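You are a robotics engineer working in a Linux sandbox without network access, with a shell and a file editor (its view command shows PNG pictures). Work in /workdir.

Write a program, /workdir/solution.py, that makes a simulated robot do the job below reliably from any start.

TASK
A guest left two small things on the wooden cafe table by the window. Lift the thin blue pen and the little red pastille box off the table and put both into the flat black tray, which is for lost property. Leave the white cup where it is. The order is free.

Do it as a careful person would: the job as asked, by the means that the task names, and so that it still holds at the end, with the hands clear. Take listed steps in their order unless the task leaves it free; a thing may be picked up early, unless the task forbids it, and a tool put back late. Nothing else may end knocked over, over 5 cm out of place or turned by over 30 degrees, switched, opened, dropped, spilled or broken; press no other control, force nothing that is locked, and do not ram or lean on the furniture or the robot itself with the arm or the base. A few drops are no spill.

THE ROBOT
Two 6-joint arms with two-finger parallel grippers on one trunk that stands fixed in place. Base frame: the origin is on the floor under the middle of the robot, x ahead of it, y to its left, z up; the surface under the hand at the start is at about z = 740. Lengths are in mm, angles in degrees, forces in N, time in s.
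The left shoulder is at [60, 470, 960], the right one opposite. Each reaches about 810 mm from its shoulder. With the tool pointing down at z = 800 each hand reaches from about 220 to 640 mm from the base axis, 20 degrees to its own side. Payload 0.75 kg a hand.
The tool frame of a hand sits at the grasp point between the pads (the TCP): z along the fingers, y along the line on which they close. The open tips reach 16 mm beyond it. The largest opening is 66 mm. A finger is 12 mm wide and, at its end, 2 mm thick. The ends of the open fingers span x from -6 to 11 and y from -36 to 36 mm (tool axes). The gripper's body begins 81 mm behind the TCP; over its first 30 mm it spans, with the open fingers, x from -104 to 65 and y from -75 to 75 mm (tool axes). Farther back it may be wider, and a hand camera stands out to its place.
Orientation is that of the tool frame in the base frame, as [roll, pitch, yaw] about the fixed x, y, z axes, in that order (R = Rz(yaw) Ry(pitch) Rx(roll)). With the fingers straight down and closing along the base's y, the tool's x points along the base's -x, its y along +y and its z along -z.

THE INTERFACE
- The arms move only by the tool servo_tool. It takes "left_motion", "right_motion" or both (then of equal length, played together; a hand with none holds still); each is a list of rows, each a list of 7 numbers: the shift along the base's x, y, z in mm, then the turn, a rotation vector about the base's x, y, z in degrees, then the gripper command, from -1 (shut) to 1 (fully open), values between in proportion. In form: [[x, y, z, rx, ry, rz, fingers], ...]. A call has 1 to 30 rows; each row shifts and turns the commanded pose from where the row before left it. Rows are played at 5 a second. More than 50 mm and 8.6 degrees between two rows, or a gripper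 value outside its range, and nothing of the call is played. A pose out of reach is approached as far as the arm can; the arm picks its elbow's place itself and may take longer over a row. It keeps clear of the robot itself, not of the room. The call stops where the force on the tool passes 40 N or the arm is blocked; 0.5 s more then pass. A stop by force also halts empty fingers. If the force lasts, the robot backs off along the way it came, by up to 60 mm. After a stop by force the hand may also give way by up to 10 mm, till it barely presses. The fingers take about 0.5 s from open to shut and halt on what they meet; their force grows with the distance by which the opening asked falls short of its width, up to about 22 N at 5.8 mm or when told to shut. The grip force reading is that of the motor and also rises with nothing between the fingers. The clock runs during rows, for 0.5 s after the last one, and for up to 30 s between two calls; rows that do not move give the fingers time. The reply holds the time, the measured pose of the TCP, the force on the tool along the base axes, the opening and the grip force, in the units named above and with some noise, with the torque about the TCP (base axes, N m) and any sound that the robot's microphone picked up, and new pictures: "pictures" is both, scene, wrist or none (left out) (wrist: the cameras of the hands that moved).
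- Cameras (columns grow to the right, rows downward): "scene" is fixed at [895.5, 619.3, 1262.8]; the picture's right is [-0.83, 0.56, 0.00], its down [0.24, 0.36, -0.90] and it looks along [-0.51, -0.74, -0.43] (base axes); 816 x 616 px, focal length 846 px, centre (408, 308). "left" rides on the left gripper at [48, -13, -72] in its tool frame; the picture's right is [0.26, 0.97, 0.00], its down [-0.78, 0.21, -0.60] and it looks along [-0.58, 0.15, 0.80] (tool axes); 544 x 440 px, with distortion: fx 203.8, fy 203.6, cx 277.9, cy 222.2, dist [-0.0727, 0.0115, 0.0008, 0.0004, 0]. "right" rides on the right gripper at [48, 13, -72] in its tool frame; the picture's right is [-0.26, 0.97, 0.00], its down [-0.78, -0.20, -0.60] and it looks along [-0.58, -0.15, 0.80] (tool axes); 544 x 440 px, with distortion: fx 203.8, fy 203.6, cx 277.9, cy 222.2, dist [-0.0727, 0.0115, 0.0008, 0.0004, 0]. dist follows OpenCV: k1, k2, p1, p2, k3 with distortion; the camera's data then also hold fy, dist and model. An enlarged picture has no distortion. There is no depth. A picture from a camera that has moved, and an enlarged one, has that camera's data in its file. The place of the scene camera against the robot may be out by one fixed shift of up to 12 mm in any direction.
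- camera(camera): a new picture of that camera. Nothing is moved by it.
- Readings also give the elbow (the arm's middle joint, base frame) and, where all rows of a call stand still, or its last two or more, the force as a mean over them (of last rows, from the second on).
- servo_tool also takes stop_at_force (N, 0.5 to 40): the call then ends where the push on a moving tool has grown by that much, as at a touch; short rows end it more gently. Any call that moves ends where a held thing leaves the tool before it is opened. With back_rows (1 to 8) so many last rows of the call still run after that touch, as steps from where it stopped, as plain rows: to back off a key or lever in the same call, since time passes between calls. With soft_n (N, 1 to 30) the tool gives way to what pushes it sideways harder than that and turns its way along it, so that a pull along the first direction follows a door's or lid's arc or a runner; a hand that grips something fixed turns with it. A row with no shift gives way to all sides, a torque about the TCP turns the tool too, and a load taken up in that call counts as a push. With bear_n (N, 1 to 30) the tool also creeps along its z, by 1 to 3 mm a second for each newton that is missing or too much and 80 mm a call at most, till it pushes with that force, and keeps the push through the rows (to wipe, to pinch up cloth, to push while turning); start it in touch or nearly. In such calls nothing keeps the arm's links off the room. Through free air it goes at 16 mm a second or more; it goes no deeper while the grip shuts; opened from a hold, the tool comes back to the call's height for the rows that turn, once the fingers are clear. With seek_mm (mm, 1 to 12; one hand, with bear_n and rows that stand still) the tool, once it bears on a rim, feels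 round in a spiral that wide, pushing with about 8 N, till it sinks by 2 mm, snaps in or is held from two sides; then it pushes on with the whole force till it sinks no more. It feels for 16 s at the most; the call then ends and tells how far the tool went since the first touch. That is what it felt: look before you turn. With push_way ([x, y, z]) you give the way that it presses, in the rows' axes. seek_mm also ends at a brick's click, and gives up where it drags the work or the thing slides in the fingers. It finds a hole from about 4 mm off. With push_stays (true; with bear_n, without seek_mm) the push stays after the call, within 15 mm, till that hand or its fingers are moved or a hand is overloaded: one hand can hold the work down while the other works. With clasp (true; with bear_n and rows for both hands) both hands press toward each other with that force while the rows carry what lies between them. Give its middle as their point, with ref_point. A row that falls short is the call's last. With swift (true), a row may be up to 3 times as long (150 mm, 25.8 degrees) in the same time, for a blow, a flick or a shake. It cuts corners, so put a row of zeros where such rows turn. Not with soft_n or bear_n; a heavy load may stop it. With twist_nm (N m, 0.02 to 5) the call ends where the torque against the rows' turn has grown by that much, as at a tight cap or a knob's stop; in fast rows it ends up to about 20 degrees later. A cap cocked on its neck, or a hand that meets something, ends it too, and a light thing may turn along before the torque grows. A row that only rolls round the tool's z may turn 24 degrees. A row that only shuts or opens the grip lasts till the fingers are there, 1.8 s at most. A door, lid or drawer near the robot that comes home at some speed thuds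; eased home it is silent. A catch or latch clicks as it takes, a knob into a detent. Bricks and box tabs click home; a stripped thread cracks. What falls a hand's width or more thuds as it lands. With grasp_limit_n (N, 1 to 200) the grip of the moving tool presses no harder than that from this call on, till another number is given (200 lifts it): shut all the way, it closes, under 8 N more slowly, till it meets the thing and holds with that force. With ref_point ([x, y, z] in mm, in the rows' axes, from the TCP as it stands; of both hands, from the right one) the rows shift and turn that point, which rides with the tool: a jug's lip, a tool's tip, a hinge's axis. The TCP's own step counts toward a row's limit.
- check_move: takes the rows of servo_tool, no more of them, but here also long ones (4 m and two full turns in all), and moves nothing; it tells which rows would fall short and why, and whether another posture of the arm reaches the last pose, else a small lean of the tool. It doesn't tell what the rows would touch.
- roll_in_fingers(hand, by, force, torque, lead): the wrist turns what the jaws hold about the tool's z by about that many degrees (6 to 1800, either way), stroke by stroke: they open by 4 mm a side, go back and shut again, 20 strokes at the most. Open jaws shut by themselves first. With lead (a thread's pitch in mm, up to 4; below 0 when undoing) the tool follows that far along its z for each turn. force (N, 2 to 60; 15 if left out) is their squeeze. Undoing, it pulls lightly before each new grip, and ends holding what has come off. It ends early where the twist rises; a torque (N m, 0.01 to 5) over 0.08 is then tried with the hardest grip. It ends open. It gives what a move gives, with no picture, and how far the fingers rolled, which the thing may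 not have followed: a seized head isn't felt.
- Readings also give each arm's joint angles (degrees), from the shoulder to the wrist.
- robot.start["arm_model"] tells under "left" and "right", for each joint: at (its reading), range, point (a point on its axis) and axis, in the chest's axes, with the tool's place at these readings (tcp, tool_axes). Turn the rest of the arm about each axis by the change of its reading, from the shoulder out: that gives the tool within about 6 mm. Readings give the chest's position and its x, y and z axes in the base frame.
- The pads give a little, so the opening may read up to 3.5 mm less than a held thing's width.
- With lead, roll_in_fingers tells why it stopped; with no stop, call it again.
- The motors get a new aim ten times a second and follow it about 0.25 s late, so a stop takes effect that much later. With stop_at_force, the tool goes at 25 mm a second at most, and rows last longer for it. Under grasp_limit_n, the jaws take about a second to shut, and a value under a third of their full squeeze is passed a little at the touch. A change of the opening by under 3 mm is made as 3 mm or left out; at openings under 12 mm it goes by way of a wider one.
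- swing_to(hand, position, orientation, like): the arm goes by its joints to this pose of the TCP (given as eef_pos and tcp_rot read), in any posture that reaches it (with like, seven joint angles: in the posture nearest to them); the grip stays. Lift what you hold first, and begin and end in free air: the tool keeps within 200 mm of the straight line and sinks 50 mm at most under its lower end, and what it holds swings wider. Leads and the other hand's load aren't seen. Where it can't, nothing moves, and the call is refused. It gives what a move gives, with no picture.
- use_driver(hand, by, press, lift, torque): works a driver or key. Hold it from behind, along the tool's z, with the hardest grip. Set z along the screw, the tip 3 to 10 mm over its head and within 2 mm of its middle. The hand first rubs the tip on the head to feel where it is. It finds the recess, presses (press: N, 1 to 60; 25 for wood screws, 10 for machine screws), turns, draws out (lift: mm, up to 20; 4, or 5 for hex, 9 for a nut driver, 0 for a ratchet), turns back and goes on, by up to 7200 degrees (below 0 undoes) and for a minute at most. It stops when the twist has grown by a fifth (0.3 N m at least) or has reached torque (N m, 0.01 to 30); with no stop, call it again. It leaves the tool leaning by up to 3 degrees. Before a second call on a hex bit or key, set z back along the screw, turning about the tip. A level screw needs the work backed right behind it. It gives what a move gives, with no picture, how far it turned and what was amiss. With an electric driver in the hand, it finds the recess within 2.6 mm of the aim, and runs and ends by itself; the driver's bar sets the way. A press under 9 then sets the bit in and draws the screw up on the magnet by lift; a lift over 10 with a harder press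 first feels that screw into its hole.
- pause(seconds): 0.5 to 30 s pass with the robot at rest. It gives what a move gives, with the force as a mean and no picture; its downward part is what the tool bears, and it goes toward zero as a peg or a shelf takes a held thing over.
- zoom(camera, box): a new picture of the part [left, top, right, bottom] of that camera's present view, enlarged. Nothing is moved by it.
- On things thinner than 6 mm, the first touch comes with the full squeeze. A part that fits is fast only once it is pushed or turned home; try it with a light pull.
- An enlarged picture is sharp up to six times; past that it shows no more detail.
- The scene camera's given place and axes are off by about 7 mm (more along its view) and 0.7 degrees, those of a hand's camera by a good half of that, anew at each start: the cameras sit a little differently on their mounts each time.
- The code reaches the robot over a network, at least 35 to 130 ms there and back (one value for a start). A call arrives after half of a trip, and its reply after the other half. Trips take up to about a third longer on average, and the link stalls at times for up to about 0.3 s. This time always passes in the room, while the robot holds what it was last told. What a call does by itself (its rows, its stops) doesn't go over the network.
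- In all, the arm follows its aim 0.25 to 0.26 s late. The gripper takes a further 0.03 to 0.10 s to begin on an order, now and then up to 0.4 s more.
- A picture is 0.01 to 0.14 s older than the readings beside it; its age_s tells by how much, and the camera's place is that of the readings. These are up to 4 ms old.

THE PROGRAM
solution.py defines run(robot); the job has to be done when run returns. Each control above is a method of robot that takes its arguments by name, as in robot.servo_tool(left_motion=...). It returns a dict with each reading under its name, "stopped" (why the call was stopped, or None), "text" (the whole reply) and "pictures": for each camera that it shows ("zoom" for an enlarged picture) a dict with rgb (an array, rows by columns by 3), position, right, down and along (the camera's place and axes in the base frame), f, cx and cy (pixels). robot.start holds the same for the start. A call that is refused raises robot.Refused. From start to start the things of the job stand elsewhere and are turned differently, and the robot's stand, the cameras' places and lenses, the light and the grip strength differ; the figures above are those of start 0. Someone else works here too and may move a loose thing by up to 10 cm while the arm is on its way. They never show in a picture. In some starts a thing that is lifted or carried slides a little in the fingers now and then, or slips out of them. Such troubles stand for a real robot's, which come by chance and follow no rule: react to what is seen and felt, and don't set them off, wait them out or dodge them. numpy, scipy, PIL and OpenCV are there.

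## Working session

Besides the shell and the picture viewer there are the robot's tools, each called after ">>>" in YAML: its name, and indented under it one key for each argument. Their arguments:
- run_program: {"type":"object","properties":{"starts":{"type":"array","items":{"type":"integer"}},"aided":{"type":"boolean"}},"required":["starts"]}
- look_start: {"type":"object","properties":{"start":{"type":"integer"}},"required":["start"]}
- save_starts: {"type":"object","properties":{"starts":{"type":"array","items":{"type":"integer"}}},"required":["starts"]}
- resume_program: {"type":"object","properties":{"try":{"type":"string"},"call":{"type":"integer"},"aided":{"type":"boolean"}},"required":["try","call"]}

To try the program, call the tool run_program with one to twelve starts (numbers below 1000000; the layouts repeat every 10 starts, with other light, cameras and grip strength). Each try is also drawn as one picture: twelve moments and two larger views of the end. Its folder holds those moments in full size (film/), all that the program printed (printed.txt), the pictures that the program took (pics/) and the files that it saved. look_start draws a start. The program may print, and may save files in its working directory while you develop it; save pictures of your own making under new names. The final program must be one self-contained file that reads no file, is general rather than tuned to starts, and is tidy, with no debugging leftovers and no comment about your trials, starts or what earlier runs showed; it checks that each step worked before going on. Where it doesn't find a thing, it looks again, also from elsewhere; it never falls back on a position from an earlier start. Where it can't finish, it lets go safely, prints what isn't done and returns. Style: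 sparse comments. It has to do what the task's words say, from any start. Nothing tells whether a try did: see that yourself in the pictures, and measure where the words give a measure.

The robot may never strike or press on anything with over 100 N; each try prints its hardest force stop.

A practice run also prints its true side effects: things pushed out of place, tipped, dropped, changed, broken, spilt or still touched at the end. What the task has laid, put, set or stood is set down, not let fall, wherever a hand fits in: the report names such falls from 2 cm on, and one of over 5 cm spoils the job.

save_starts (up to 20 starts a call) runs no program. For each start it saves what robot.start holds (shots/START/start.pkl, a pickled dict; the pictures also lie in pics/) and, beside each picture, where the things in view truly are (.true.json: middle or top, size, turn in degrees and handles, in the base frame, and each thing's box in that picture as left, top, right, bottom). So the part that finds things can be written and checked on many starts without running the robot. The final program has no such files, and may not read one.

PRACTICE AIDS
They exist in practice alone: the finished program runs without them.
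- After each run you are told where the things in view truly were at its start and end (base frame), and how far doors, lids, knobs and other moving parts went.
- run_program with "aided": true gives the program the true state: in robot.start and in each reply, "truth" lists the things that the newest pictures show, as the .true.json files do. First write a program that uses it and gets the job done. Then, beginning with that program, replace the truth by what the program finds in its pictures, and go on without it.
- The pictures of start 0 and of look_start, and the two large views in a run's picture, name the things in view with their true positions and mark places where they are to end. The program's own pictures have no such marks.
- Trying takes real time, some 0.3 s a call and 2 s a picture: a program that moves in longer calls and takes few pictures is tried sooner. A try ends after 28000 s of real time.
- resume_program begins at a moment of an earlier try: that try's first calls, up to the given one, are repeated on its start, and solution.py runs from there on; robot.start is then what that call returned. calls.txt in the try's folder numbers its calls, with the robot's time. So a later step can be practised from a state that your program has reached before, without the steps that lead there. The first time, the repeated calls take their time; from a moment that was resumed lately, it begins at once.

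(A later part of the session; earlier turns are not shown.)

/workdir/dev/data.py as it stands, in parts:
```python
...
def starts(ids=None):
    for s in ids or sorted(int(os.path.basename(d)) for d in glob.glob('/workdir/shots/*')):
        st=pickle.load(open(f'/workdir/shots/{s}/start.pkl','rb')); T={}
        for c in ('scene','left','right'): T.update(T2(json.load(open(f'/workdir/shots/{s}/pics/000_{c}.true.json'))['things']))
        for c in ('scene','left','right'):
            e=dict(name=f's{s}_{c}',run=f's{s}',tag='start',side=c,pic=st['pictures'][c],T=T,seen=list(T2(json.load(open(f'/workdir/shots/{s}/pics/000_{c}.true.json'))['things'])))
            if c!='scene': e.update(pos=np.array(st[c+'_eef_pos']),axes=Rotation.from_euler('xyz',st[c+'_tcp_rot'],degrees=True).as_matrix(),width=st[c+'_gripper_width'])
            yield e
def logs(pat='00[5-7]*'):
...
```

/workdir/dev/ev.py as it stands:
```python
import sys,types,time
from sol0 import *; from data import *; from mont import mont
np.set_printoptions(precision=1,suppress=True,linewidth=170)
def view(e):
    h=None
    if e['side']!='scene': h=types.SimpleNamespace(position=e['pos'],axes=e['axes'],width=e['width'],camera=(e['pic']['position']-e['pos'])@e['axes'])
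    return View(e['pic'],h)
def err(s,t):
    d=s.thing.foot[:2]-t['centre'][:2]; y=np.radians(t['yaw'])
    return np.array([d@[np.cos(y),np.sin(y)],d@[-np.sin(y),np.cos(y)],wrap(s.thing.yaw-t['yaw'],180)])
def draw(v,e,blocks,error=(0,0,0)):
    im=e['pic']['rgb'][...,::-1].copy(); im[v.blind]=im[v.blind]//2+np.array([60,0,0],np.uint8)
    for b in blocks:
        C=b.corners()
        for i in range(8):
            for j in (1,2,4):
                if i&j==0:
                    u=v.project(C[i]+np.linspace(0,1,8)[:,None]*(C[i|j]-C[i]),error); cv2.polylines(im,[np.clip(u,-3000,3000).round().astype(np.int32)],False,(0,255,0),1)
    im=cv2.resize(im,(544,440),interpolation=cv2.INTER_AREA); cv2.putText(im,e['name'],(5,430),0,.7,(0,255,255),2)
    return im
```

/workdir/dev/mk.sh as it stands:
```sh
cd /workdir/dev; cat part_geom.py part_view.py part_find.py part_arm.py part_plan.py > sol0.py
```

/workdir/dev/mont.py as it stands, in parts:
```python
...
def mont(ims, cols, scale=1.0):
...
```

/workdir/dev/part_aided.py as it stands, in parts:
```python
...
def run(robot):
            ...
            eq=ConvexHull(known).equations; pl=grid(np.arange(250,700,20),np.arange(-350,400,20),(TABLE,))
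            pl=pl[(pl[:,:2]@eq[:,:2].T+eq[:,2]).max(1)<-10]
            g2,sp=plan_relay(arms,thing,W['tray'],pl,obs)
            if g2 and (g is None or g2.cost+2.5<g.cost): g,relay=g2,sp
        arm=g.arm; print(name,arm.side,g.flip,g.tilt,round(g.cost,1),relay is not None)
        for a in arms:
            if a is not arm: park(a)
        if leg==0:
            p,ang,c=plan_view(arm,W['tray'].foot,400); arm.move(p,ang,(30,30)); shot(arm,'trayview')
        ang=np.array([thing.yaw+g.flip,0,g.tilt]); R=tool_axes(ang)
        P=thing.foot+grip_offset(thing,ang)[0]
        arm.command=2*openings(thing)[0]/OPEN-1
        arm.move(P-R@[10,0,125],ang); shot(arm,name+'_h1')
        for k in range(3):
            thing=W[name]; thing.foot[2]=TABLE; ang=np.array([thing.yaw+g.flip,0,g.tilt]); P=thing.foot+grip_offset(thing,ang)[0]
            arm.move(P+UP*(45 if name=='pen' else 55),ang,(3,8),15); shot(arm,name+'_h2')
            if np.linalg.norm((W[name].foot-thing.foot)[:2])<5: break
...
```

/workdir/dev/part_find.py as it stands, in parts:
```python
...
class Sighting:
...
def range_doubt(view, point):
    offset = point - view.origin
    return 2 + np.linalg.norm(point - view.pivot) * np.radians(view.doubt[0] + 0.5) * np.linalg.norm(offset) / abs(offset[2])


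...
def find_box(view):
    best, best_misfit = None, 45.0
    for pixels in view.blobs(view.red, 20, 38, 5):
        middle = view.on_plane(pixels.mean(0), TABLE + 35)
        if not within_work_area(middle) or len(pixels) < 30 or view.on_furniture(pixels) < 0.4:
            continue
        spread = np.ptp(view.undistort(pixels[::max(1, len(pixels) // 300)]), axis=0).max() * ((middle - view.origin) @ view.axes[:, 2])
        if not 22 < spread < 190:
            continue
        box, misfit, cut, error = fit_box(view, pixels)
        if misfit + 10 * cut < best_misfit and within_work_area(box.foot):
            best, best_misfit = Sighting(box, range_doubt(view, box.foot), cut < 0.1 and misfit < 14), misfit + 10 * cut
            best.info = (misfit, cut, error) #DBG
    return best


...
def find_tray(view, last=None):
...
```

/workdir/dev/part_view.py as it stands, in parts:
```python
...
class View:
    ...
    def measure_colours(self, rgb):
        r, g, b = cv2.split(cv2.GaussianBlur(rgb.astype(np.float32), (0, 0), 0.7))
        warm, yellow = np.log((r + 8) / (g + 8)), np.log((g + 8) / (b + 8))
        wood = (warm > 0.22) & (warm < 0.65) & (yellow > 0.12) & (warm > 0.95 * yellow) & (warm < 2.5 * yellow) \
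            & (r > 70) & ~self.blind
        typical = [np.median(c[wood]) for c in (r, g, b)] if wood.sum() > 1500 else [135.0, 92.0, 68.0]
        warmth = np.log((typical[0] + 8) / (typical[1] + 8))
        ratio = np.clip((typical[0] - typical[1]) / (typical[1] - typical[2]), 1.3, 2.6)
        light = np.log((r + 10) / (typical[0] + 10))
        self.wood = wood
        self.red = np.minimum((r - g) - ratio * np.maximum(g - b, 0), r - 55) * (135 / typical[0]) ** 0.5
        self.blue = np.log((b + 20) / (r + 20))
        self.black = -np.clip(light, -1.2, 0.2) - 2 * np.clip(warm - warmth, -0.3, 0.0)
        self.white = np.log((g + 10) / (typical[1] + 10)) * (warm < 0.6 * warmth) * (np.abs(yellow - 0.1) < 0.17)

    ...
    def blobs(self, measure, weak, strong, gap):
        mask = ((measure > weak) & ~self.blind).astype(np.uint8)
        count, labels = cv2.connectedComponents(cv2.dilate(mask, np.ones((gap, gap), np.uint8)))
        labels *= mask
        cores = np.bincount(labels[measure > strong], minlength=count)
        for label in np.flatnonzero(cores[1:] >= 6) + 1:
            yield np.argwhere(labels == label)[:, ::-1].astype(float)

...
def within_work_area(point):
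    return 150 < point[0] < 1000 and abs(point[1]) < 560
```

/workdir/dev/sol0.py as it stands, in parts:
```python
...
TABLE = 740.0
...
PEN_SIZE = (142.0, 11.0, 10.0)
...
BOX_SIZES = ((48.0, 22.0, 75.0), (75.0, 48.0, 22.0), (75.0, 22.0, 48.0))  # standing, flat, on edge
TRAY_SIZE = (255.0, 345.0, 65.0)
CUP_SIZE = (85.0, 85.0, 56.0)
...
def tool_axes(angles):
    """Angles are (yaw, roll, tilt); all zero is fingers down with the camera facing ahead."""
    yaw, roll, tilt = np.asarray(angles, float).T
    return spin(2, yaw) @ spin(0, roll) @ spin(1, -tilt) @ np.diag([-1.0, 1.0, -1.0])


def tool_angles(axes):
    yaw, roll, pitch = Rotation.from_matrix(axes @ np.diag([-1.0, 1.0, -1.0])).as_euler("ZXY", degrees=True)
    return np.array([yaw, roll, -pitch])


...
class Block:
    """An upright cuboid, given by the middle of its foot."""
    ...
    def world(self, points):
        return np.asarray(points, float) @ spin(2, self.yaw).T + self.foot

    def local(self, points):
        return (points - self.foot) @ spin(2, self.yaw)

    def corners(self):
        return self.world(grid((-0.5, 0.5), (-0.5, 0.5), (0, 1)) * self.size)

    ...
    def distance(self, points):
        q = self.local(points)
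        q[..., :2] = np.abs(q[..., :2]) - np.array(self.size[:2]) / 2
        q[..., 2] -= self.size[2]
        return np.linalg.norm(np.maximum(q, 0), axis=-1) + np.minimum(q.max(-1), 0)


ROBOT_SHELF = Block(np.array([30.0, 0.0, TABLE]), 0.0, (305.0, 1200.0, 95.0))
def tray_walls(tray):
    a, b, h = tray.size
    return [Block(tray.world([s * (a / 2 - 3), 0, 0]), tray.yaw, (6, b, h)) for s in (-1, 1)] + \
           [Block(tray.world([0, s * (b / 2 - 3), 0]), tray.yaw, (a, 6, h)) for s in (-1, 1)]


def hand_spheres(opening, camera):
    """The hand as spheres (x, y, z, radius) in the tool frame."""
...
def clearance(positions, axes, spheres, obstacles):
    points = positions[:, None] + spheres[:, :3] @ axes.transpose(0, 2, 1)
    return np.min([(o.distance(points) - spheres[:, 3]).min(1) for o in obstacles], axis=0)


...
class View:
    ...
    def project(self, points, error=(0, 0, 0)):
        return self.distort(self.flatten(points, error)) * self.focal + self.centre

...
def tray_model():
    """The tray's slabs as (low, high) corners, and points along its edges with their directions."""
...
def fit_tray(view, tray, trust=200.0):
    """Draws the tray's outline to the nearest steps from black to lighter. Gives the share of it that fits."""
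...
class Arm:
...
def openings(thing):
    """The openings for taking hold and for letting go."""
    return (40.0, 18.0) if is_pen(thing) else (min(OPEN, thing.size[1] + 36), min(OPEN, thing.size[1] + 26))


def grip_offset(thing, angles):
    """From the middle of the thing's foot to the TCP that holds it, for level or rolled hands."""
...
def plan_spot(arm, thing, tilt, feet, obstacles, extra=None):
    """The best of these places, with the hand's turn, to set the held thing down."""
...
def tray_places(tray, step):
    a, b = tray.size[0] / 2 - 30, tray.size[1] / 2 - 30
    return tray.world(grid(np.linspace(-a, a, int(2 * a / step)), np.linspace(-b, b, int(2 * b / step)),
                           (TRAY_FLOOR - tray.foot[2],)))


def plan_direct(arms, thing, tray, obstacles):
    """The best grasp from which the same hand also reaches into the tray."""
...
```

```bash
cd /workdir/dev; python3 - <<'E'
s=open('part_view.py').read()
s=s.replace("""        self.blue = np.log""","""        self.glare = (r > 244) & (g - b < 45)
        self.blue = np.log""")
open('part_view.py','w').write(s)
s=open('part_find.py').read()
s=s.replace("""    best, best_misfit = None, 45.0
    for pixels in view.blobs(view.red, 20, 38, 5):
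""","""    best, best_misfit = None, 45.0
    plain = list(view.blobs(view.red, 20, 38, 5))
    glaring = [p for p in view.blobs(np.maximum(view.red, 25 * view.glare), 20, 38, 5) if len(p) not in map(len, plain)]
    for pixels, handicap in [(p, 3) for p in plain] + [(p, 0) for p in glaring]:
""")
s=s.replace("""        if misfit + 10 * cut < best_misfit and within_work_area(box.foot):
            best, best_misfit = Sighting(box, range_doubt(view, box.foot), cut < 0.1 and misfit < 14), misfit + 10 * cut
""","""        if misfit + 10 * cut + handicap < best_misfit and within_work_area(box.foot):
            best_misfit = misfit + 10 * cut + handicap
            best = Sighting(box, range_doubt(view, box.foot), cut < 0.1 and misfit < 14)
""")
open('part_find.py','w').write(s)
E
sh mk.sh; cat > t.py <<'E'
from ev import *
for e in logs():
    if e['side']=='scene' or not any(e['tag'].endswith(k) for k in ('_h1',)) or 'box' not in e['tag']: continue
    t0=time.time(); v=view(e); out=f"{e['name']:18s} {e['side'][0]} tilt{tool_angles(e['axes'])[2]:3.0f}"
    s=find_box(v)
    if s is None: out+=" MISS"
    else:
        ex=f"{BOX_SIZES.index(s.thing.size)} {s.info[0]:.0f} cut{s.info[1]:.2f} {s.info[2]}"
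        out+=f" {str(err(s,e['T']['box'])):20s} d{s.doubt:3.0f} {'w' if s.whole else 'c'} {ex:8s}"
    print(out)
rng=np.random.default_rng(0)
for e in logs():
    if not any(e['tag'].endswith(k) for k in ('trayview','_over','endview')): continue
    v=view(e); out=f"{e['name']:18s} {e['side'][0]}"; t=e['T']['tray']
    last=Block(np.r_[t['centre'][:2]+rng.normal(0,14,2),TABLE],t['yaw']+rng.normal(0,1.5),TRAY_SIZE)
    for l in (last,None):
        if l is None and e['side']!='scene' and 'view' not in e['tag']: continue
        s=find_tray(v,l)
        if s is None: out+=" | MISS"
        else: out+=f" | {str(err(s,t)):20s} d{s.doubt:3.0f} share {s.info[0]:.2f} n{s.info[2]:3d} {str(s.info[1]):17s}"
    print(out)
E
python3 t.py
```

```text
05s0_10_box_h1     r tilt 31 [ 4.5 -5.4 -0. ]     d 16 w 0 2 cut0.00 [ 1.1 -3.   3.7]
06s1_10_box_h1     l tilt 20 [-12.6  -2.4  -2.7]  d 14 w 0 2 cut0.00 [1.7 0.1 6.3]
06s4_10_box_h1     r tilt  0 [ 2.3 -6.3 -0.6]     d 13 w 0 2 cut0.00 [-3.2 -1.2 -2.1]
06s4_18_box_h1     l tilt 10 [-2.2 11.2 -9.8]     d 14 w 0 3 cut0.00 [-4.2  3.4 -0.9]
06s8_10_box_h1     l tilt 26 [6.2 7.  3.3]        d 15 w 0 1 cut0.00 [2.6 0.9 0.7]
07s11_11_box_h1    l tilt 20 [-5.  -1.9 -3.1]     d 14 w 0 1 cut0.00 [0.3 0.9 2.4]
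07s18_10_box_h1    l tilt 25 [11.2  8.3  5.6]     d 15 w 0 3 cut0.00 [ 2.   0.4 -4.9]
07s2_10_box_h1     l tilt 21 [  8.1 -11.    3.8]  d 15 w 0 1 cut0.00 [ 0.7  0.6 -1.5]
07s3_12_box_h1     l tilt 30 [ -3.3 -17.    1.1]  d 16 w 0 4 cut0.00 [ 2.9 -5.1 -7.5]
07s6_10_box_h1     r tilt 21 [-10.1   5.6  -3.5]  d 15 w 0 1 cut0.00 [-0.8 -2.4  5.5]
07s6_18_box_h1     l tilt 26 [12.6  3.2 -1.5]     d 15 w 0 2 cut0.00 [ 1.9 -3.  -0.3]
07s7_10_box_h1     r tilt 20 [-3.3 -8.8  6.4]     d 15 w 0 2 cut0.00 [-1.   2.5  2.2]
07s9_11_box_h1     r tilt 19 [ 4.8 -8.4 -8.3]     d 14 w 0 1 cut0.00 [-2.1 -0.3 -3.7]
05s0_0_trayview    l | [-25.3  -6.5   0.2]  d  6 share 0.95 n120 [-2.7 -3.8  3. ]  | [-7.8 -3.3 -0.2]     d  6 share 0.95 n117 [-2.9 -1.7  4.6] 
05s0_5_pen_over    l | [ -0.9 -10.5  -0.7]  d 11 share 0.52 n 32 [-1.3 -1.4  3.7] 
05s0_6_pen_over    s | [10.  17.5 -1.1]     d  4 share 0.79 n 99 [-0.6 -0.3 -3.2]  | [10.5 17.8 -0.8]     d  4 share 0.86 n 94 [-0.6 -0.2 -2.8] 
05s0_9_trayview    r | [-28.6   7.1  -0.3]  d  4 share 0.88 n129 [-1.7 -5.   6.1]  | [-30.2   6.8  -0.3]  d  4 share 0.89 n129 [-1.7 -5.4  4.9] 
05s0_14_box_over   r | [14.4 -1.7 -0.8]     d  5 share 0.66 n 49 [ 0.8 -1.4 -0.5] 
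05s0_15_box_over   s | [ 9.7 18.8 -1.3]     d  4 share 0.87 n 99 [-0.7 -0.3 -4. ]  | [ 9.7 18.9 -1.4]     d  4 share 0.86 n 99 [-0.7 -0.3 -3.9] 
05s0_18_endview    r | [-28.6   4.6  -0.6]  d  4 share 0.85 n117 [-0.9 -5.5  2.2]  | [-30.    7.4   0.1]  d  5 share 0.90 n103 [-1.6 -5.5  4.5] 
05s5_0_trayview    l | [ 4.6 51.8  0.4]     d 10 share 0.83 n100 [-2.1 -1.   7.7]  | [ 2.5 57.4  0.3]     d 10 share 0.81 n102 [-1.6 -1.4  7.8] 
05s5_5_pen_over    l | [ 9.9  5.1 -0.5]     d  5 share 0.55 n 34 [-2.9  0.3  5.3] 
05s5_6_pen_over    s | [-10.8   5.8  -0.8]  d  3 share 0.98 n134 [ 0.4  0.2 -0.5]  | [-11.    5.9  -0.8]  d  3 share 0.98 n134 [ 0.4  0.2 -0.5] 
06s1_0_trayview    l | [19.1 -6.6 -1.5]     d  5 share 0.96 n130 [-2.3 -1.6  4. ]  | [20.2 -6.7 -1.6]     d  5 share 0.97 n130 [-2.3 -1.8  3.2] 
06s1_5_pen_over    l | [-2.  -8.7 -3.4]     d 16 share 0.36 n 22 [-2.  -0.1  1.1] 
06s1_6_pen_over    s | [ 8.5 -9.6  0.6]     d  4 share 0.92 n125 [-0.4  0.1  2.9]  | [ 8.8 -9.7  0.5]     d  4 share 0.92 n126 [-0.4  0.1  3.1] 
06s1_9_trayview    l | [51.6  1.3 -2. ]     d  6 share 0.88 n120 [-0.8 -4.7  2.4]  | [19.6 -6.8 -1.7]     d  7 share 0.94 n119 [-2.2 -1.7  3.8] 
06s1_14_box_over   l | [ 0.9 -7.1 -2.4]     d  5 share 0.57 n 37 [-2.7 -0.2  1.5] 
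06s1_15_box_over   s | [ 8.6 -8.4 -0.2]     d  4 share 0.87 n125 [-0.4  0.1  1.8]  | [ 8.6 -9.3 -0.3]     d  4 share 0.87 n125 [-0.4  0.1  2.4] 
06s1_18_endview    l | [52.7  4.7 -2.6]     d  6 share 0.84 n140 [-0.2 -4.8  3.5]  | [19.7 -5.4 -2.2]     d  6 share 0.97 n136 [-2.  -1.7  4.6] 
06s4_0_trayview    l | [  7.8 -10.7  -6.4]  d  6 share 0.92 n162 [-6.4 -0.2  0.8]  | [38.5 -5.1 -7. ]     d  5 share 0.85 n137 [-4.4 -3.   2.3] 
06s4_5_pen_over    l | [ -2.2  17.7 -10.2]  d 19 share 0.35 n 22 [-3.9  0.6 -1.2] 
06s4_6_pen_over    s | [24.1 16.3 -0.9]     d  3 share 0.78 n124 [-0.1 -0.8  8.8]  | [24.7 16.8 -0.9]     d  3 share 0.78 n124 [-0.1 -0.8  9.3] 
06s4_9_trayview    r | [10.2  6.6  0.9]     d  4 share 0.95 n143 [-3.5 -1.7  3.3]  | [10.4  7.2  0.8]     d  4 share 0.95 n144 [-3.4 -1.7  2.8] 
06s4_14_box_over   r | [-5.7 10.1 -1.9]     d 23 share 0.43 n 26 [-0.8  0.4 -0.3] 
06s4_15_box_over   s | [25.6 17.7 -0.9]     d  3 share 0.95 n124 [-0.2 -0.9 10.5]  | [25.6 17.7 -0.9]     d  3 share 0.95 n124 [-0.2 -0.9 10.4] 
06s4_22_box_over   l | [-27.1  23.9   5.3]  d 12 share 0.12 n 36 [ 0.3  0.3 -0.3] 
06s4_23_box_over   s | [25.2 16.8 -1. ]     d  3 share 0.86 n124 [-0.2 -0.9  9.8]  | [25.5 17.1 -1. ]     d  3 share 0.86 n124 [-0.2 -0.9 10. ] 
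06s4_26_endview    l | [32.1 -2.7 -7.3]     d  6 share 0.85 n136 [-4.5 -2.4  4.3]  | [34.8 -2.4 -7.4]     d  6 share 0.85 n137 [-4.4 -2.8  2.9] 
06s5_0_trayview    l | [-2.7 21.7  0.7]     d  6 share 0.96 n142 [-1.6 -2.   7.5]  | [-1.4 22.1  0.7]     d  6 share 0.96 n142 [-1.9 -2.1  6.7] 
06s5_6_pen_over    l | [2.1 6.4 0.4]        d 12 share 0.31 n 38 [-0.7  1.   0.8] 
06s5_7_pen_over    s | [-10.3   5.9  -0.8]  d  3 share 0.99 n134 [ 0.4  0.2 -0.3]  | [-10.3   6.2  -0.8]  d  3 share 0.99 n134 [ 0.4  0.2 -0.3] 
06s8_0_trayview    l | [-19.1  -4.5   4.6]  d  7 share 0.98 n135 [-0.2 -0.1 -1.1]  | [-19.1  -4.8   4.6]  d  7 share 0.98 n135 [-0.2 -0.1 -1.2] 
06s8_5_pen_over    l | [51.3  7.9  2.2]     d 11 share 0.31 n 25 [ 1.3 -0.2  1.3] 
06s8_6_pen_over    s | [-10.   -1.3   1. ]  d  4 share 0.87 n126 [ 0.3 -0.2  3.6]  | [-10.5  -1.1   1.1]  d  4 share 0.87 n126 [ 0.4 -0.2  3.2] 
06s8_9_trayview    l | [-17.6  -1.8   4.5]  d  9 share 1.00 n123 [-0.3  0.1  0.1]  | [-18.   -3.    4.7]  d 10 share 1.00 n123 [-0.2  0.  -0.2] 
06s8_14_box_over   l | [20.5  4.6  3.8]     d 27 share 0.50 n 38 [1.3 1.5 0.7]    
06s8_15_box_over   s | [-9.2 -1.2  1. ]     d  4 share 0.91 n126 [ 0.4 -0.1  3.1]  | [-9.  -1.3  1. ]     d  4 share 0.91 n126 [ 0.3 -0.1  3.4] 
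06s8_18_endview    l | [-18.3  -3.6   4.6]  d  7 share 0.99 n140 [-0.2  0.1 -0.5]  | [-19.   -5.3   4.6]  d  7 share 0.99 n139 [-0.  -0.2 -1.2] 
07s11_0_trayview   l | [14.2 -4.3 -2.2]     d  5 share 1.00 n130 [-1.5 -0.4  2.4]  | [16.  -4.7 -2.2]     d  5 share 1.00 n130 [-1.5 -0.8  1.1] 
07s11_6_pen_over   l | [ 2.5  1.4 -3.6]     d 17 share 0.33 n 20 [-1.6  0.1 -0.2] 
07s11_7_pen_over   s | [20.4 28.1 -0.1]     d  3 share 0.97 n129 [ 0.  -0.6 10.8]  | [20.4 29.1 -0.1]     d  3 share 0.96 n129 [ 0.  -0.6 11.7] 
07s11_10_trayview  l | [35.   5.6 -1.8]     d  8 share 0.90 n 97 [ 0.  -1.6  4.3]  | [12.7 -2.8 -1.7]     d  8 share 0.98 n 98 [-1.4 -0.2  2.3] 
07s11_15_box_over  l | [-0.2  0.3 -2.5]     d  6 share 0.61 n 37 [-1.2 -0.  -1.3] 
07s11_16_box_over  s | [19.7 27.8 -0.2]     d  3 share 0.96 n129 [ 0.  -0.6 11.3]  | [19.8 28.3 -0.2]     d  3 share 0.96 n129 [ 0.  -0.6 11.5] 
07s11_19_endview   l | [12.8 -3.1 -2.1]     d  6 share 0.98 n135 [-1.3 -0.4  3.2]  | [14.5 -3.4 -2.1]     d  6 share 0.98 n135 [-1.4 -0.6  2.3] 
07s18_0_trayview   l | [-10.5  -0.8   4.6]  d  7 share 0.99 n135 [-0.5  0.6 -3.6]  | [-10.8  -2.1   4.6]  d  7 share 0.99 n134 [-0.3  0.5 -4.1] 
07s18_5_pen_over   l | [  0.6 -42.    4.1]  d 13 share 0.30 n 32 [ 4.8 -1.3  2.7] 
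07s18_6_pen_over   s | [  0.4 -10.7   0.5]  d  3 share 0.88 n108 [-0.  -1.  -2.7]  | [  0.4 -10.6   0.5]  d  3 share 0.88 n108 [-0.  -1.  -2.7] 
07s18_9_trayview   l | [40.2  7.2  4.5]     d 14 share 0.61 n126 [-0.4  1.6 -1.6]  | [ 3.5 -2.7  4.8]     d 12 share 0.99 n111 [ 0.9  1.9 -1.5] 
07s18_14_box_over  l | [5.1 5.6 4. ]        d 13 share 0.67 n 46 [ 0.8  1.5 -5. ] 
07s18_15_box_over  s | [ -0.  -10.3   1.1]  d  3 share 0.90 n108 [-0.  -1.  -3.2]  | [  0.1 -10.4   1.1]  d  3 share 0.90 n108 [-0.  -1.  -3.1] 
07s18_18_endview   l | [-9.9 -0.   5. ]     d  8 share 0.99 n138 [-0.4  0.6 -3.8]  | [-9.8 -0.5  5. ]     d  8 share 0.99 n138 [-0.3  0.6 -4. ] 
07s2_0_trayview    l | [10.3 22.1  3.4]     d  8 share 0.95 n137 [ 1.2 -3.5  4.7]  | [11.3 22.9  3.4]     d  8 share 0.95 n136 [ 1.3 -3.6  4.5] 
07s2_5_pen_over    l | [-6.7 11.5  3.8]     d 26 share 0.34 n 23 [ 0.9 -1.1 -3.7] 
07s2_6_pen_over    s | [ -7.1 -16.3  -0.9]  d  5 share 0.90 n103 [-0.3  0.   8. ]  | [ -7.  -16.8  -0.9]  d  5 share 0.90 n103 [-0.4  0.   7.6] 
07s2_9_trayview    l | [-16.4  24.7   3.7]  d  6 share 0.96 n168 [ 2.  -0.1  8.9]  | [-16.2  25.7   3.7]  d  6 share 0.96 n167 [ 2.1 -0.1  9. ] 
07s2_14_box_over   l | [-15.2   4.6   5. ]  d  9 share 0.67 n 43 [-0.1 -0.8  5.6] 
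07s2_15_box_over   s | [ -7.8 -14.4  -0.8]  d  5 share 0.94 n103 [-0.2  0.2  8.8]  | [ -7.8 -15.1  -0.8]  d  5 share 0.93 n103 [-0.3  0.2  8.1] 
07s2_18_endview    l | [ 2.9 21.   3.5]     d  8 share 0.97 n151 [ 1.2 -2.9  5.2]  | [-15.   22.3   3.6]  d  6 share 0.96 n192 [ 1.6 -0.4  9.2] 
07s3_0_trayview    l | [25.8  6.7 -0.9]     d  5 share 0.90 n121 [ 4.6 -5.4  2. ]  | [26.6  6.4 -1. ]     d  5 share 0.90 n121 [ 4.6 -5.5  1.4] 
07s3_7_pen_over    l | [ 8.1 -7.  -1.1]     d  8 share 0.55 n 35 [-0.5 -1.3  0.1] 
07s3_8_pen_over    s | [ 8.5 10.7  0.1]     d  3 share 0.86 n123 [ 1.1 -0.6  7.9]  | [ 8.4 10.9  0.1]     d  3 share 0.86 n123 [ 1.1 -0.6  7.6] 
07s3_11_trayview   l | [38.3 13.5 -1.5]     d  8 share 0.86 n104 [ 5.5 -6.3  5.5]  | [41.2 14.  -1.5]     d  8 share 0.86 n105 [ 5.7 -6.8  4.5] 
07s3_16_box_over   l | [8.4 5.6 2. ]        d  7 share 0.59 n 45 [ 3.6 -2.5 -5. ] 
07s3_17_box_over   s | [10.1 11.2  0.7]     d  3 share 0.76 n124 [ 1.1 -0.6  7.8]  | [10.3 11.   0.6]     d  3 share 0.77 n124 [ 1.1 -0.7  8. ] 
07s3_20_endview    l | [44.9 11.7 -2. ]     d  7 share 0.82 n133 [ 5.4 -7.3  2.9]  | [47.6 12.7 -2. ]     d  7 share 0.82 n133 [ 5.6 -7.7  2.1] 
07s5_0_trayview    l | [-1.7 21.9  0.8]     d  6 share 0.96 n143 [-1.8 -2.   6.9]  | [-1.8 22.   0.8]     d  6 share 0.96 n143 [-1.8 -2.   6.9] 
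07s5_5_pen_over    l | MISS
07s5_6_pen_over    s | [-10.3   5.9  -0.8]  d  3 share 0.96 n134 [0.3 0.2 0. ]     | [-10.2   6.1  -0.8]  d  3 share 0.96 n134 [ 0.3  0.2 -0.1] 
07s6_0_trayview    l | [21.9 -5.9  1.6]     d  7 share 0.98 n114 [ 1.6 -1.1  1.6]  | [58.2  1.6  1.5]     d  7 share 0.91 n115 [ 1.9 -5.  -2.1] 
07s6_5_pen_over    l | [ 5.8 -4.9  2.1]     d 26 share 0.38 n 23 [ 1.3 -1.3  1.5] 
07s6_6_pen_over    s | [ -6.7 -21.5  -0.8]  d  6 share 0.80 n101 [-0.6 -0.   9. ]  | [ -6.3 -22.6  -0.9]  d  6 share 0.79 n101 [-0.7 -0.1  8.5] 
07s6_9_trayview    r | [52.2  8.4 -1.7]     d  5 share 0.92 n143 [-2.4 -5.3  6.7]  | [54.1  7.8 -1.7]     d  5 share 0.92 n143 [-2.6 -5.6  5.4] 
07s6_14_box_over   r | [ 9.2 15.8 -3.1]     d  5 share 0.73 n 47 [ 1.  -1.4  0.4] 
07s6_15_box_over   s | [ -7.5 -22.7  -1.5]  d  6 share 0.82 n100 [-0.6  0.   9.2]  | [ -7.5 -24.5  -1.6]  d  6 share 0.81 n100 [-0.7  0.   9. ] 
07s6_22_box_over   l | [42.8 -6.6  0.8]     d 26 share 0.51 n 40 [ 1.8  0.8 -1.1] 
07s6_23_box_over   s | [ -7.3 -20.7  -1.4]  d  6 share 0.80 n100 [-0.5  0.  10.2]  | [ -7.1 -23.2  -1.6]  d  7 share 0.78 n100 [-0.7 -0.1  9.5] 
07s6_26_endview    l | [52.   5.8  0.2]     d  7 share 0.92 n129 [ 3.  -4.4 -0.3]  | [53.7  4.5  0.2]     d  7 share 0.91 n129 [ 2.8 -4.7 -1.5] 
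07s7_0_trayview    r | [ -6.2 -37.7   0.9]  d  8 share 0.98 n125 [3.  1.2 3.4]     | [ -5.9 -38.4   0.9]  d  9 share 0.98 n125 [3.1 1.1 3. ]    
07s7_5_pen_over    r | MISS
07s7_6_pen_over    s | [ 8.2 17.  -0.4]     d  5 share 0.98 n 98 [-0.3  0.4  7.9]  | [ 8.3 16.7 -0.4]     d  5 share 0.98 n 98 [-0.2  0.4  8. ] 
07s7_9_trayview    r | [-34.2  37.3   0.5]  d 19 share 0.63 n 94 [-1.1 -0.3  6.7]  | [-23.3 -31.9   0.8]  d 15 share 0.99 n 77 [0.6 0.2 5.4]    
07s7_14_box_over   r | [ 3.6 -3.3  2.5]     d  8 share 0.70 n 47 [1.8 3.4 9.1]    
07s7_15_box_over   s | [ 9.  15.6 -0.5]     d  5 share 0.98 n 98 [-0.1  0.4  8.7]  | [ 8.9 16.4 -0.5]     d  5 share 0.98 n 98 [-0.2  0.4  8.2] 
07s7_18_endview    r | [ 57.9 -39.1   1.7]  d 12 share 0.36 n108 [ 0.5 -1.9  1.3]  | [ -6.9 -36.6   0.8]  d  9 share 0.98 n126 [3.  1.2 3.1]    
07s9_0_trayview    l | [-31.4   0.9   2.2]  d  7 share 0.92 n128 [-2.5 -2.6  9.3]  | [-32.8   0.4   2.2]  d  7 share 0.92 n128 [-2.5 -2.9  8.5] 
07s9_6_pen_over    l | [-4.4  4.9  2.1]     d 16 share 0.31 n 20 [ 0.  -1.4  0.8] 
07s9_7_pen_over    s | [ 5.6 -2.2  1.6]     d  3 share 0.79 n155 [-0.1 -0.6 19.5]  | [ 5.9 -2.2  1.6]     d  3 share 0.79 n155 [-0.1 -0.6 19.3] 
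07s9_10_trayview   r | [  5.6 -22.9  -3.9]  d  7 share 0.96 n114 [-1.5  0.4  1.5]  | [  3.8 -22.7  -3.9]  d  7 share 0.96 n115 [-1.7  0.1  0.8] 
07s9_15_box_over   r | [ 5.1 -3.6 -3.8]     d  8 share 0.64 n 39 [-2.6  1.   0.4] 
07s9_16_box_over   s | [ 6.  -5.1  2. ]     d  3 share 0.76 n135 [ 0.1 -0.7 18.6]  | [ 6. -5.  2.]        d  3 share 0.77 n136 [ 0.1 -0.7 18.6] 
07s9_19_endview    r | [ 6.8 37.4 -3.5]     d 13 share 0.50 n137 [-2.1  0.   0.1]  | [  5.7 -20.9  -3.6]  d  8 share 0.96 n114 [-1.8  0.4  0.6] 
```

```bash
cd /workdir/dev; cat > t.py <<'E'
from ev import *
ims=[]
want='05s5_0 06s1_9 07s6_9 07s3_11 05s0_9 07s7_0 06s8_5 07s18_5 07s6_22 07s5_5 06s1_5 07s2_14'.split()
for e in logs():
    if '_'.join(e['name'].split('_')[:2]) not in want: continue
    v=view(e); t=e['T']['tray']
    last=Block(np.r_[t['centre'][:2],TABLE],t['yaw'],TRAY_SIZE)
    s=find_tray(v,None if 'view' in e['tag'] else last)
    e['name']+=' '+(str(err(s,t).round()) if s else '')
    ims.append(draw(v,e,[s.thing],s.info[1]) if s else draw(v,e,[last]))
cv2.imwrite('m1.png',mont(ims,3,1.0))
E
python3 t.py
```

```text
(no output)
```

View /workdir/dev/m1.png

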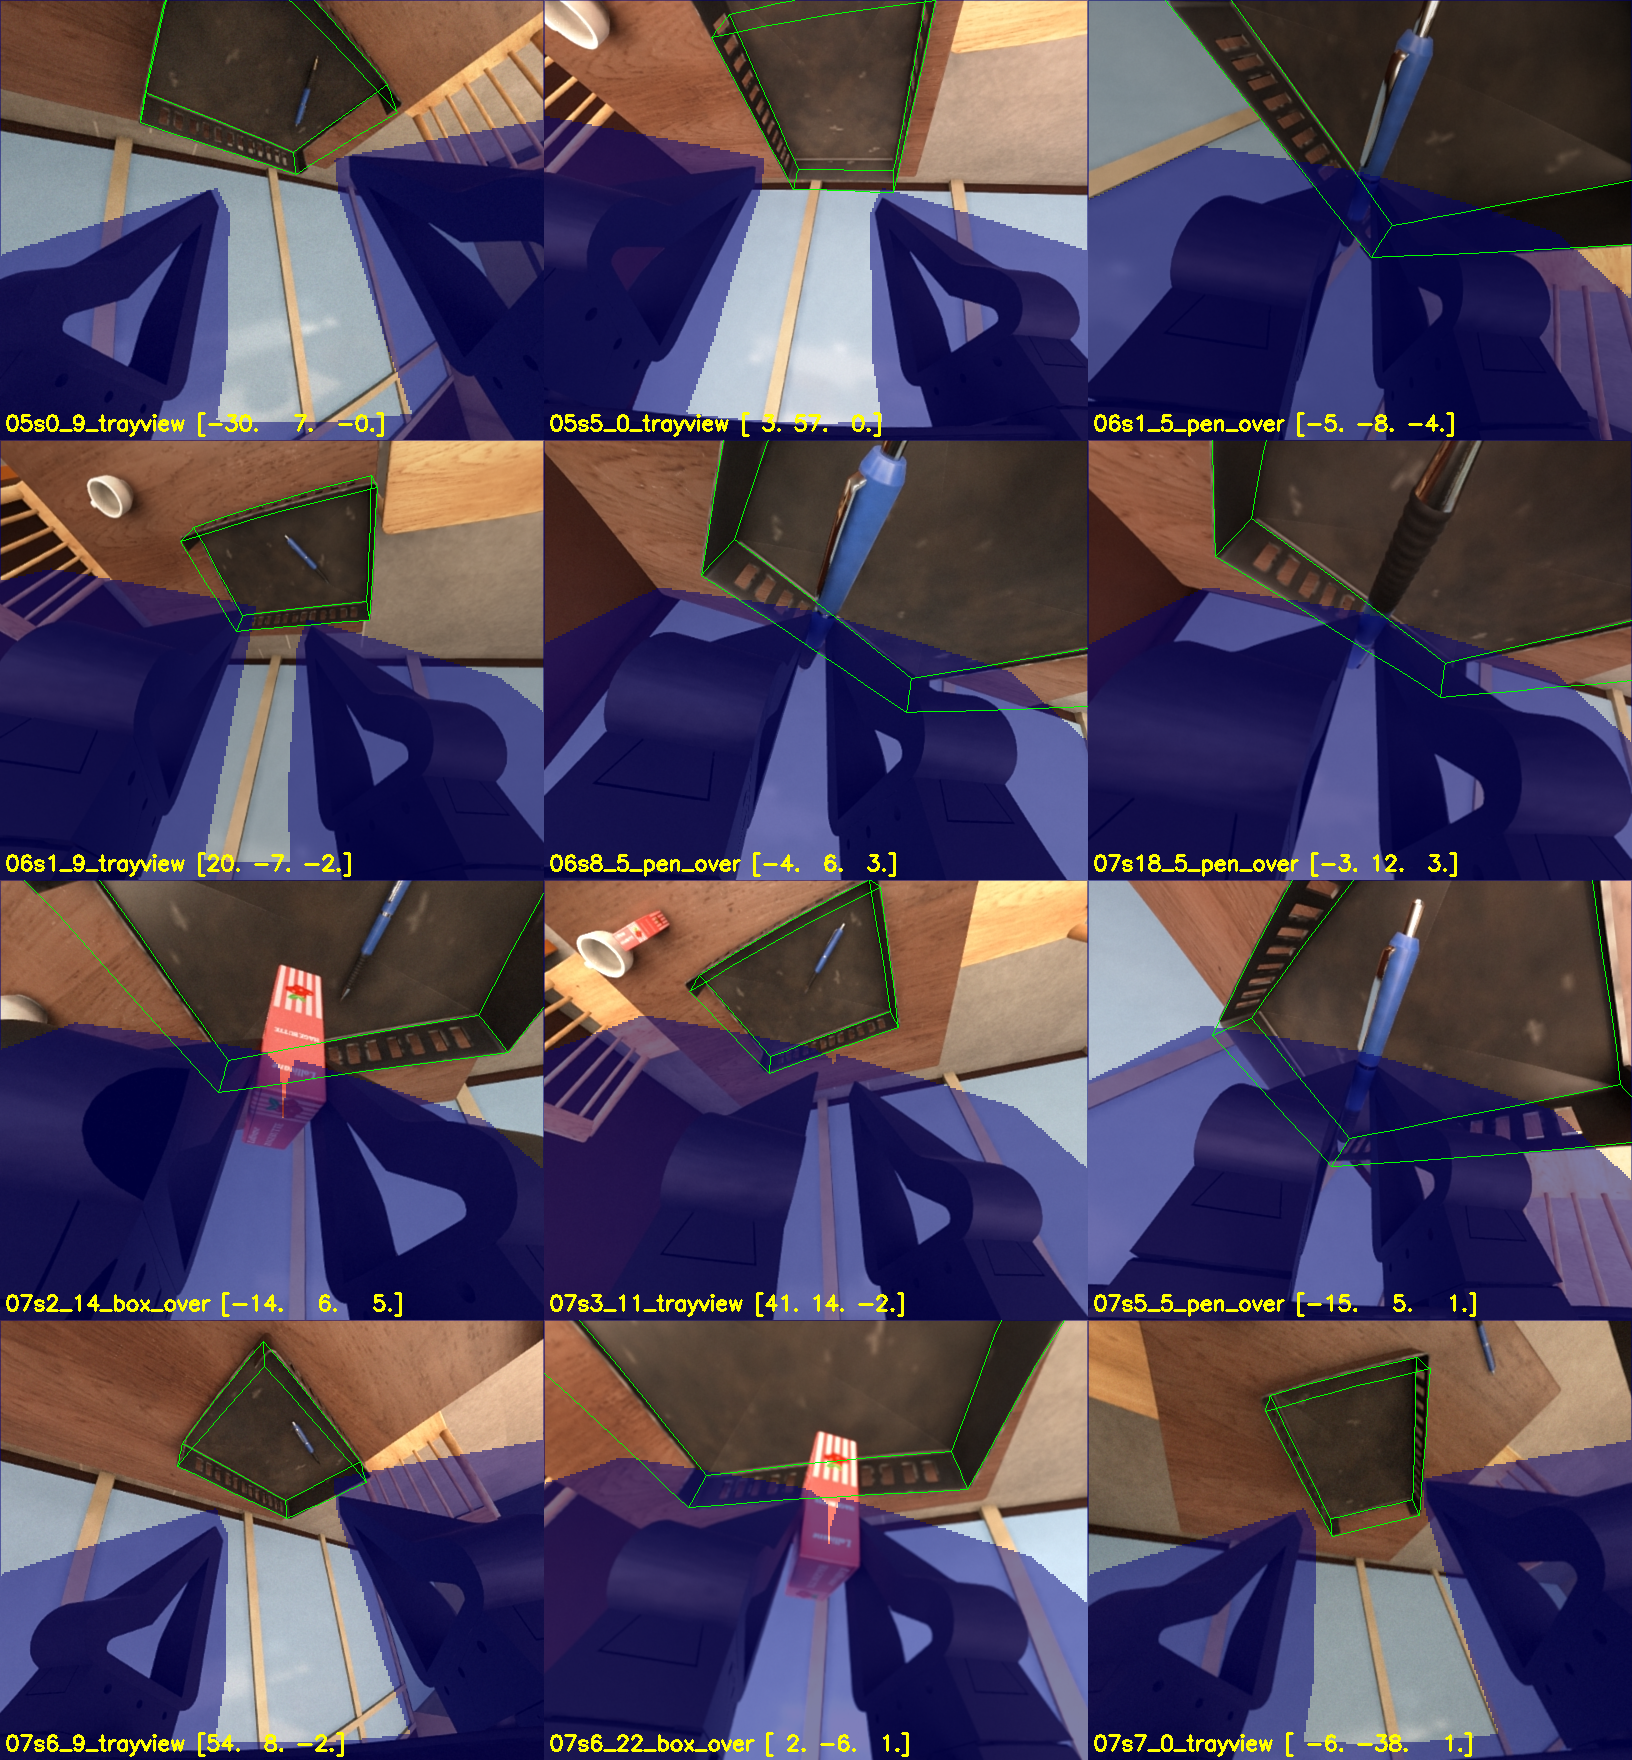

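```bash
cd /workdir/dev; cat tplan.py; cat > t.py <<'E'
from ev import *
import pickle
for s in range(10):
    st=pickle.load(open(f'/workdir/shots/{s}/start.pkl','rb')); robot=types.SimpleNamespace(start=st)
    T=next(starts([s]))['T']
    W={n:Block(np.r_[t['centre'][:2],TABLE],t['yaw'],dict(pen=PEN_SIZE,box=BOX_SIZES[0],tray=TRAY_SIZE,cup=CUP_SIZE)[n]) for n,t in T.items()}
    arms=[Arm(robot,h) for h in ('left','right')]
    for a in arms: a.reach-=4
    print(s,'tray',W['tray'].foot[:2],round(W['tray'].yaw),'pen',W['pen'].foot[:2],round(W['pen'].yaw),'box',W['box'].foot[:2],round(W['box'].yaw),'cup',W['cup'].foot[:2])
    for name,other in (('pen','box'),('box','pen')):
        t0=time.time()
        thing=W[name]; obs=[ROBOT_SHELF,W['cup'],W[other]]+tray_walls(W['tray'])
        g=plan_direct(arms,thing,W['tray'],obs)
        if g is None: print('   ',name,'none'); continue
        sp=plan_spot(g.arm,thing,g.tilt,tray_places(W['tray'],10),obs)
        P=sp.thing.foot+grip_offset(thing,sp.angles)
        hc=clearance(P,tool_axes([sp.angles]),hand_spheres(openings(thing)[1],g.arm.camera),obs)[0]
        tc=min(o.distance(sp.thing.corners()).min() for o in obs)
        ang=np.array([[thing.yaw+g.flip,0,g.tilt]]);P0=thing.foot+grip_offset(thing,ang)
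        gc=clearance(P0,tool_axes(ang),hand_spheres(openings(thing)[0],g.arm.camera),obs)[0]
        print('   ',name,g.arm.side,'tilt',g.tilt,'cost %.1f'%g.cost,'spot',W['tray'].local(sp.thing.foot)[:2],sp.angles,'hand %.0f thing %.0f grasp %.0f'%(hc,tc,gc),'%.1fs'%(time.time()-t0))
        W[name]=sp.thing
E
python3 t.py
```

```text
from sol0 import *
import pickle,json,time,types
np.set_printoptions(precision=0,suppress=True)
def truth(s):
    T={}
    for c in ('scene','left','right'):
        for t in json.load(open(f'/workdir/shots/{s}/pics/000_{c}.true.json'))['things']: T[t['name'].split()[-1]]=t
    B=lambda n,sz:Block(np.r_[T[n]['centre'][:2],TABLE],T[n]['yaw'],sz)
    return dict(pen=B('pen',PEN_SIZE),box=B('box',BOX_SIZES[0]),tray=B('tray',TRAY_SIZE),cup=B('cup',CUP_SIZE))
if __name__=='__main__':
  for s in range(10):
    st=pickle.load(open(f'../shots/{s}/start.pkl','rb')); rb=types.SimpleNamespace(start=st)
    arms=[Arm(rb,h) for h in ('left','right')]; W=truth(s)
    for n,o in (('pen','box'),('box','pen')):
        obs=[ROBOT_SHELF,W['cup'],W[o]]+tray_walls(W['tray']); t0=time.time()
        g=plan_direct(arms,W[n],W['tray'],obs)
        if g is None: print(s,n,None); continue
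        sp=plan_spot(g.arm,W[n],g.tilt,tray_places(W['tray'],10),obs)
        P=sp.thing.foot+grip_offset(W[n],sp.angles)
        print(s,n,g.arm.side,g.flip,g.tilt,'cost %.1f spot %.1f'%(g.cost,sp.cost),sp.thing.foot,sp.angles,'inset %.0f'%W['tray'].inset(sp.thing.corners()).min(),'clr',clearance(P,tool_axes(sp.angles[None]),hand_spheres(openings(W[n])[1],g.arm.camera),obs),'strain %.1f'%g.arm.strain(P[0],tool_axes(sp.angles)),'%.1fs'%(time.time()-t0))
        W[n]=sp.thing
0 tray [626.  52.] 173 pen [328.  65.] 36 box [ 502. -175.] 103 cup [ 526. -271.]
    pen left tilt 30.0 cost 2.4 spot [-10.8 -79.2] [-36.5   8.   30. ] hand 24 thing 46 grasp 76 1.7s
    box right tilt 30.0 cost 2.4 spot [43.3 89.7] [42.7  0.  30. ] hand 22 thing 51 grasp 20 0.1s
1 tray [687. 120.] 2 pen [363. 272.] 19 box [313. -34.] -116 cup [ 470. -175.]
    pen left tilt 20.0 cost 3.8 spot [-10.8  58.1] [ 30.8 -24.   20. ] hand 17 thing 46 grasp 92 1.1s
    box left tilt 25.0 cost 1.4 spot [-54.2 100.3] [15.8  0.  25. ] hand 26 thing 36 grasp 82 0.2s
2 tray [548. 163.] -5 pen [292. 250.] 37 box [357.  28.] -153 cup [ 470. -232.]
    pen left tilt 0.0 cost 0.1 spot [-0.  58.1] [-32.2   0.    0. ] hand 49 thing 56 grasp 53 0.6s
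    box left tilt 20.0 cost 0.4 spot [-21.7  -5.3] [-32.2   0.   20. ] hand 47 thing 50 grasp 29 0.1s
3 tray [619. 124.] 5 pen [311. 179.] -110 box [421. -74.] 91 cup [ 426. -171.]
    pen left tilt 10.0 cost 0.4 spot [-21.7  79.2] [-31.8   0.   10. ] hand 31 thing 40 grasp 58 0.5s
    box left tilt 30.0 cost 0.9 spot [-10.8 -15.8] [-31.8   0.   30. ] hand 36 thing 53 grasp 34 0.1s
4 tray [628. 100.] 12 pen [287. 145.] -77 box [ 333. -189.] -171 cup [ 520. -251.]
    pen left tilt 0.0 cost 1.3 spot [-21.7  58.1] [ 56.9 -16.    0. ] hand 24 thing 46 grasp 28 0.6s
    box right tilt 35.0 cost 6.7 spot [ -65.  -100.3] [30.1  0.  35. ] hand 10 thing 30 grasp 36 0.1s
5 tray [706. 176.] -92 pen [314. 168.] -6 box [469. -64.] -163 cup [ 520. -157.]
    pen left tilt 10.0 cost 1.9 spot [-10.8 -47.5] [ 35.5 -24.   10. ] hand 24 thing 59 grasp 48 0.8s
    box none
6 tray [591. 137.] -10 pen [266.  65.] -12 box [399. -54.] -73 cup [ 483. -271.]
    pen left tilt -10.0 cost 0.7 spot [-10.8  58.1] [-137.1    8.   -10. ] hand 29 thing 49 grasp 33 0.4s
    box left tilt 20.0 cost 3.5 spot [-43.3 -79.2] [-47.1   0.   20. ] hand 33 thing 52 grasp 9 0.2s
7 tray [571.  14.] 128 pen [292. 102.] -110 box [ 318. -232.] 142 cup [ 414. -271.]
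    pen right tilt 20.0 cost 1.8 spot [-10.8  47.5] [13.4 16.  20. ] hand 30 thing 52 grasp 23 1.1s
    box right tilt 20.0 cost 0.8 spot [-54.2 100.3] [28.4  0.  20. ] hand 30 thing 39 grasp 36 0.1s
8 tray [720. 224.] 149 pen [358. 274.] -89 box [320. -49.] 176 cup [ 547. -121.]
    pen left tilt 35.0 cost 4.5 spot [ 0.  68.6] [-5.4 -8.  35. ] hand 21 thing 55 grasp 99 1.1s
    box left tilt 30.0 cost 0.8 spot [43.3  5.3] [-35.4   0.   30. ] hand 30 thing 49 grasp 29 0.2s
9 tray [571.  34.] 162 pen [281.  57.] -127 box [ 401. -215.] -177 cup [ 471. -271.]
    pen left tilt 20.0 cost 1.0 spot [ 10.8 -79.2] [ 4.5 -8.  20. ] hand 26 thing 43 grasp 49 1.1s
    box right tilt 20.0 cost 1.0 spot [32.5 89.7] [44.6  0.  20. ] hand 33 thing 50 grasp 22 0.1s
```

```bash
cd /workdir/dev; cat > t.py <<'E'
from ev import *
import sol0
E=[e for e in starts() if e['side']=='scene']; V=[view(e) for e in E]
Wv=[e for e in logs() if e['tag']=='trayview']; VW=[view(e) for e in Wv]
for size in [(255,345,65),(251,341,65),(255,345,61),(251,341,62),(248,338,62),(255,339,65),(249,345,65)]:
    sol0.TRAY_SIZE=size
    for EE,VV in ((E,V),(Wv,VW)):
        R=[]
        for e,v in zip(EE,VV):
            t=e['T']['tray']; last=Block(np.r_[t['centre'][:2],TABLE],t['yaw'],size)
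            tr,share,spread,er,n=fit_tray(v,last,200.)
            d=tr.foot[:2]-last.foot[:2]; w=last.foot[:2]-v.origin[:2]; w/=np.linalg.norm(w)
            R.append([d@w,d@[-w[1],w[0]],share*100,er[2]])
        R=np.array(R); print(size,'mean',R.mean(0),'sd',R.std(0),end='  ||  ')
    print()
E
python3 t.py; cat > t2.py <<'E'
from ev import *
ims=[]
for e in starts([1,4,11,9]):
    if e['side']!='scene': continue
    v=view(e); s=find_tray(v); im=e['pic']['rgb'][...,::-1].copy()
    u=v.project(s.thing.corners(),s.info[1]); lo=np.maximum(u.min(0)-15,0).astype(int); hi=(u.max(0)+15).astype(int)
    k=900/(hi[0]-lo[0]); im=cv2.resize(im[lo[1]:hi[1],lo[0]:hi[0]],None,fx=k,fy=k,interpolation=cv2.INTER_CUBIC)
    sl,pts,w=tray_model()
    for p in (v.project(s.thing.world(pts),s.info[1])-lo+.5)*k-.5: cv2.circle(im,tuple(p.round().astype(int)),1,(0,255,0),-1)
    ims.append(im)
cv2.imwrite('m1.png',mont(ims,2))
E
python3 t2.py
```

```text
(255, 345, 65) mean [13.1 -3.7 91.3  4.9] sd [12.1  6.4  5.7  7.4]  ||  (255, 345, 65) mean [19.8  4.2 94.4  2.9] sd [14.7 16.3  4.8  3.7]  ||  
(251, 341, 65) mean [ 2.4 -3.8 92.2  1.3] sd [11.9  6.7  5.3  7.4]  ||  (251, 341, 65) mean [13.8  5.8 95.1  1.2] sd [15.5 16.4  4.5  3. ]  ||  
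(255, 345, 61) mean [ 5.  -4.7 90.1  2.5] sd [11.9  6.3  8.   7.7]  ||  (255, 345, 61) mean [17.2  4.6 95.1  2.1] sd [16.  15.2  4.7  2.9]  ||  
(251, 341, 62) mean [-3.3 -4.1 90.2 -0.7] sd [11.5  6.5  7.5  8. ]  ||  (251, 341, 62) mean [11.1  5.2 95.5  0.4] sd [15.4 15.3  4.5  2.8]  ||  
(248, 338, 62) mean [-11.   -4.1  89.9  -2.9] sd [10.9  6.5  8.   6.9]  ||  (248, 338, 62) mean [ 8.6  6.8 95.1 -1.4] sd [17.1 16.9  5.2  3. ]  ||  
(255, 339, 65) mean [ 9.9 -3.2 91.9  3.5] sd [12.4  6.2  5.7  7.7]  ||  (255, 339, 65) mean [16.6  5.9 92.9  0.9] sd [15.5 20.6  5.9  4.4]  ||  
(249, 345, 65) mean [ 1.1 -3.9 87.8  2.3] sd [15.9  7.6 10.9  7.5]  ||  (249, 345, 65) mean [15.8  5.9 95.1  2. ] sd [16.8 15.6  4.9  3.1]  ||  
```

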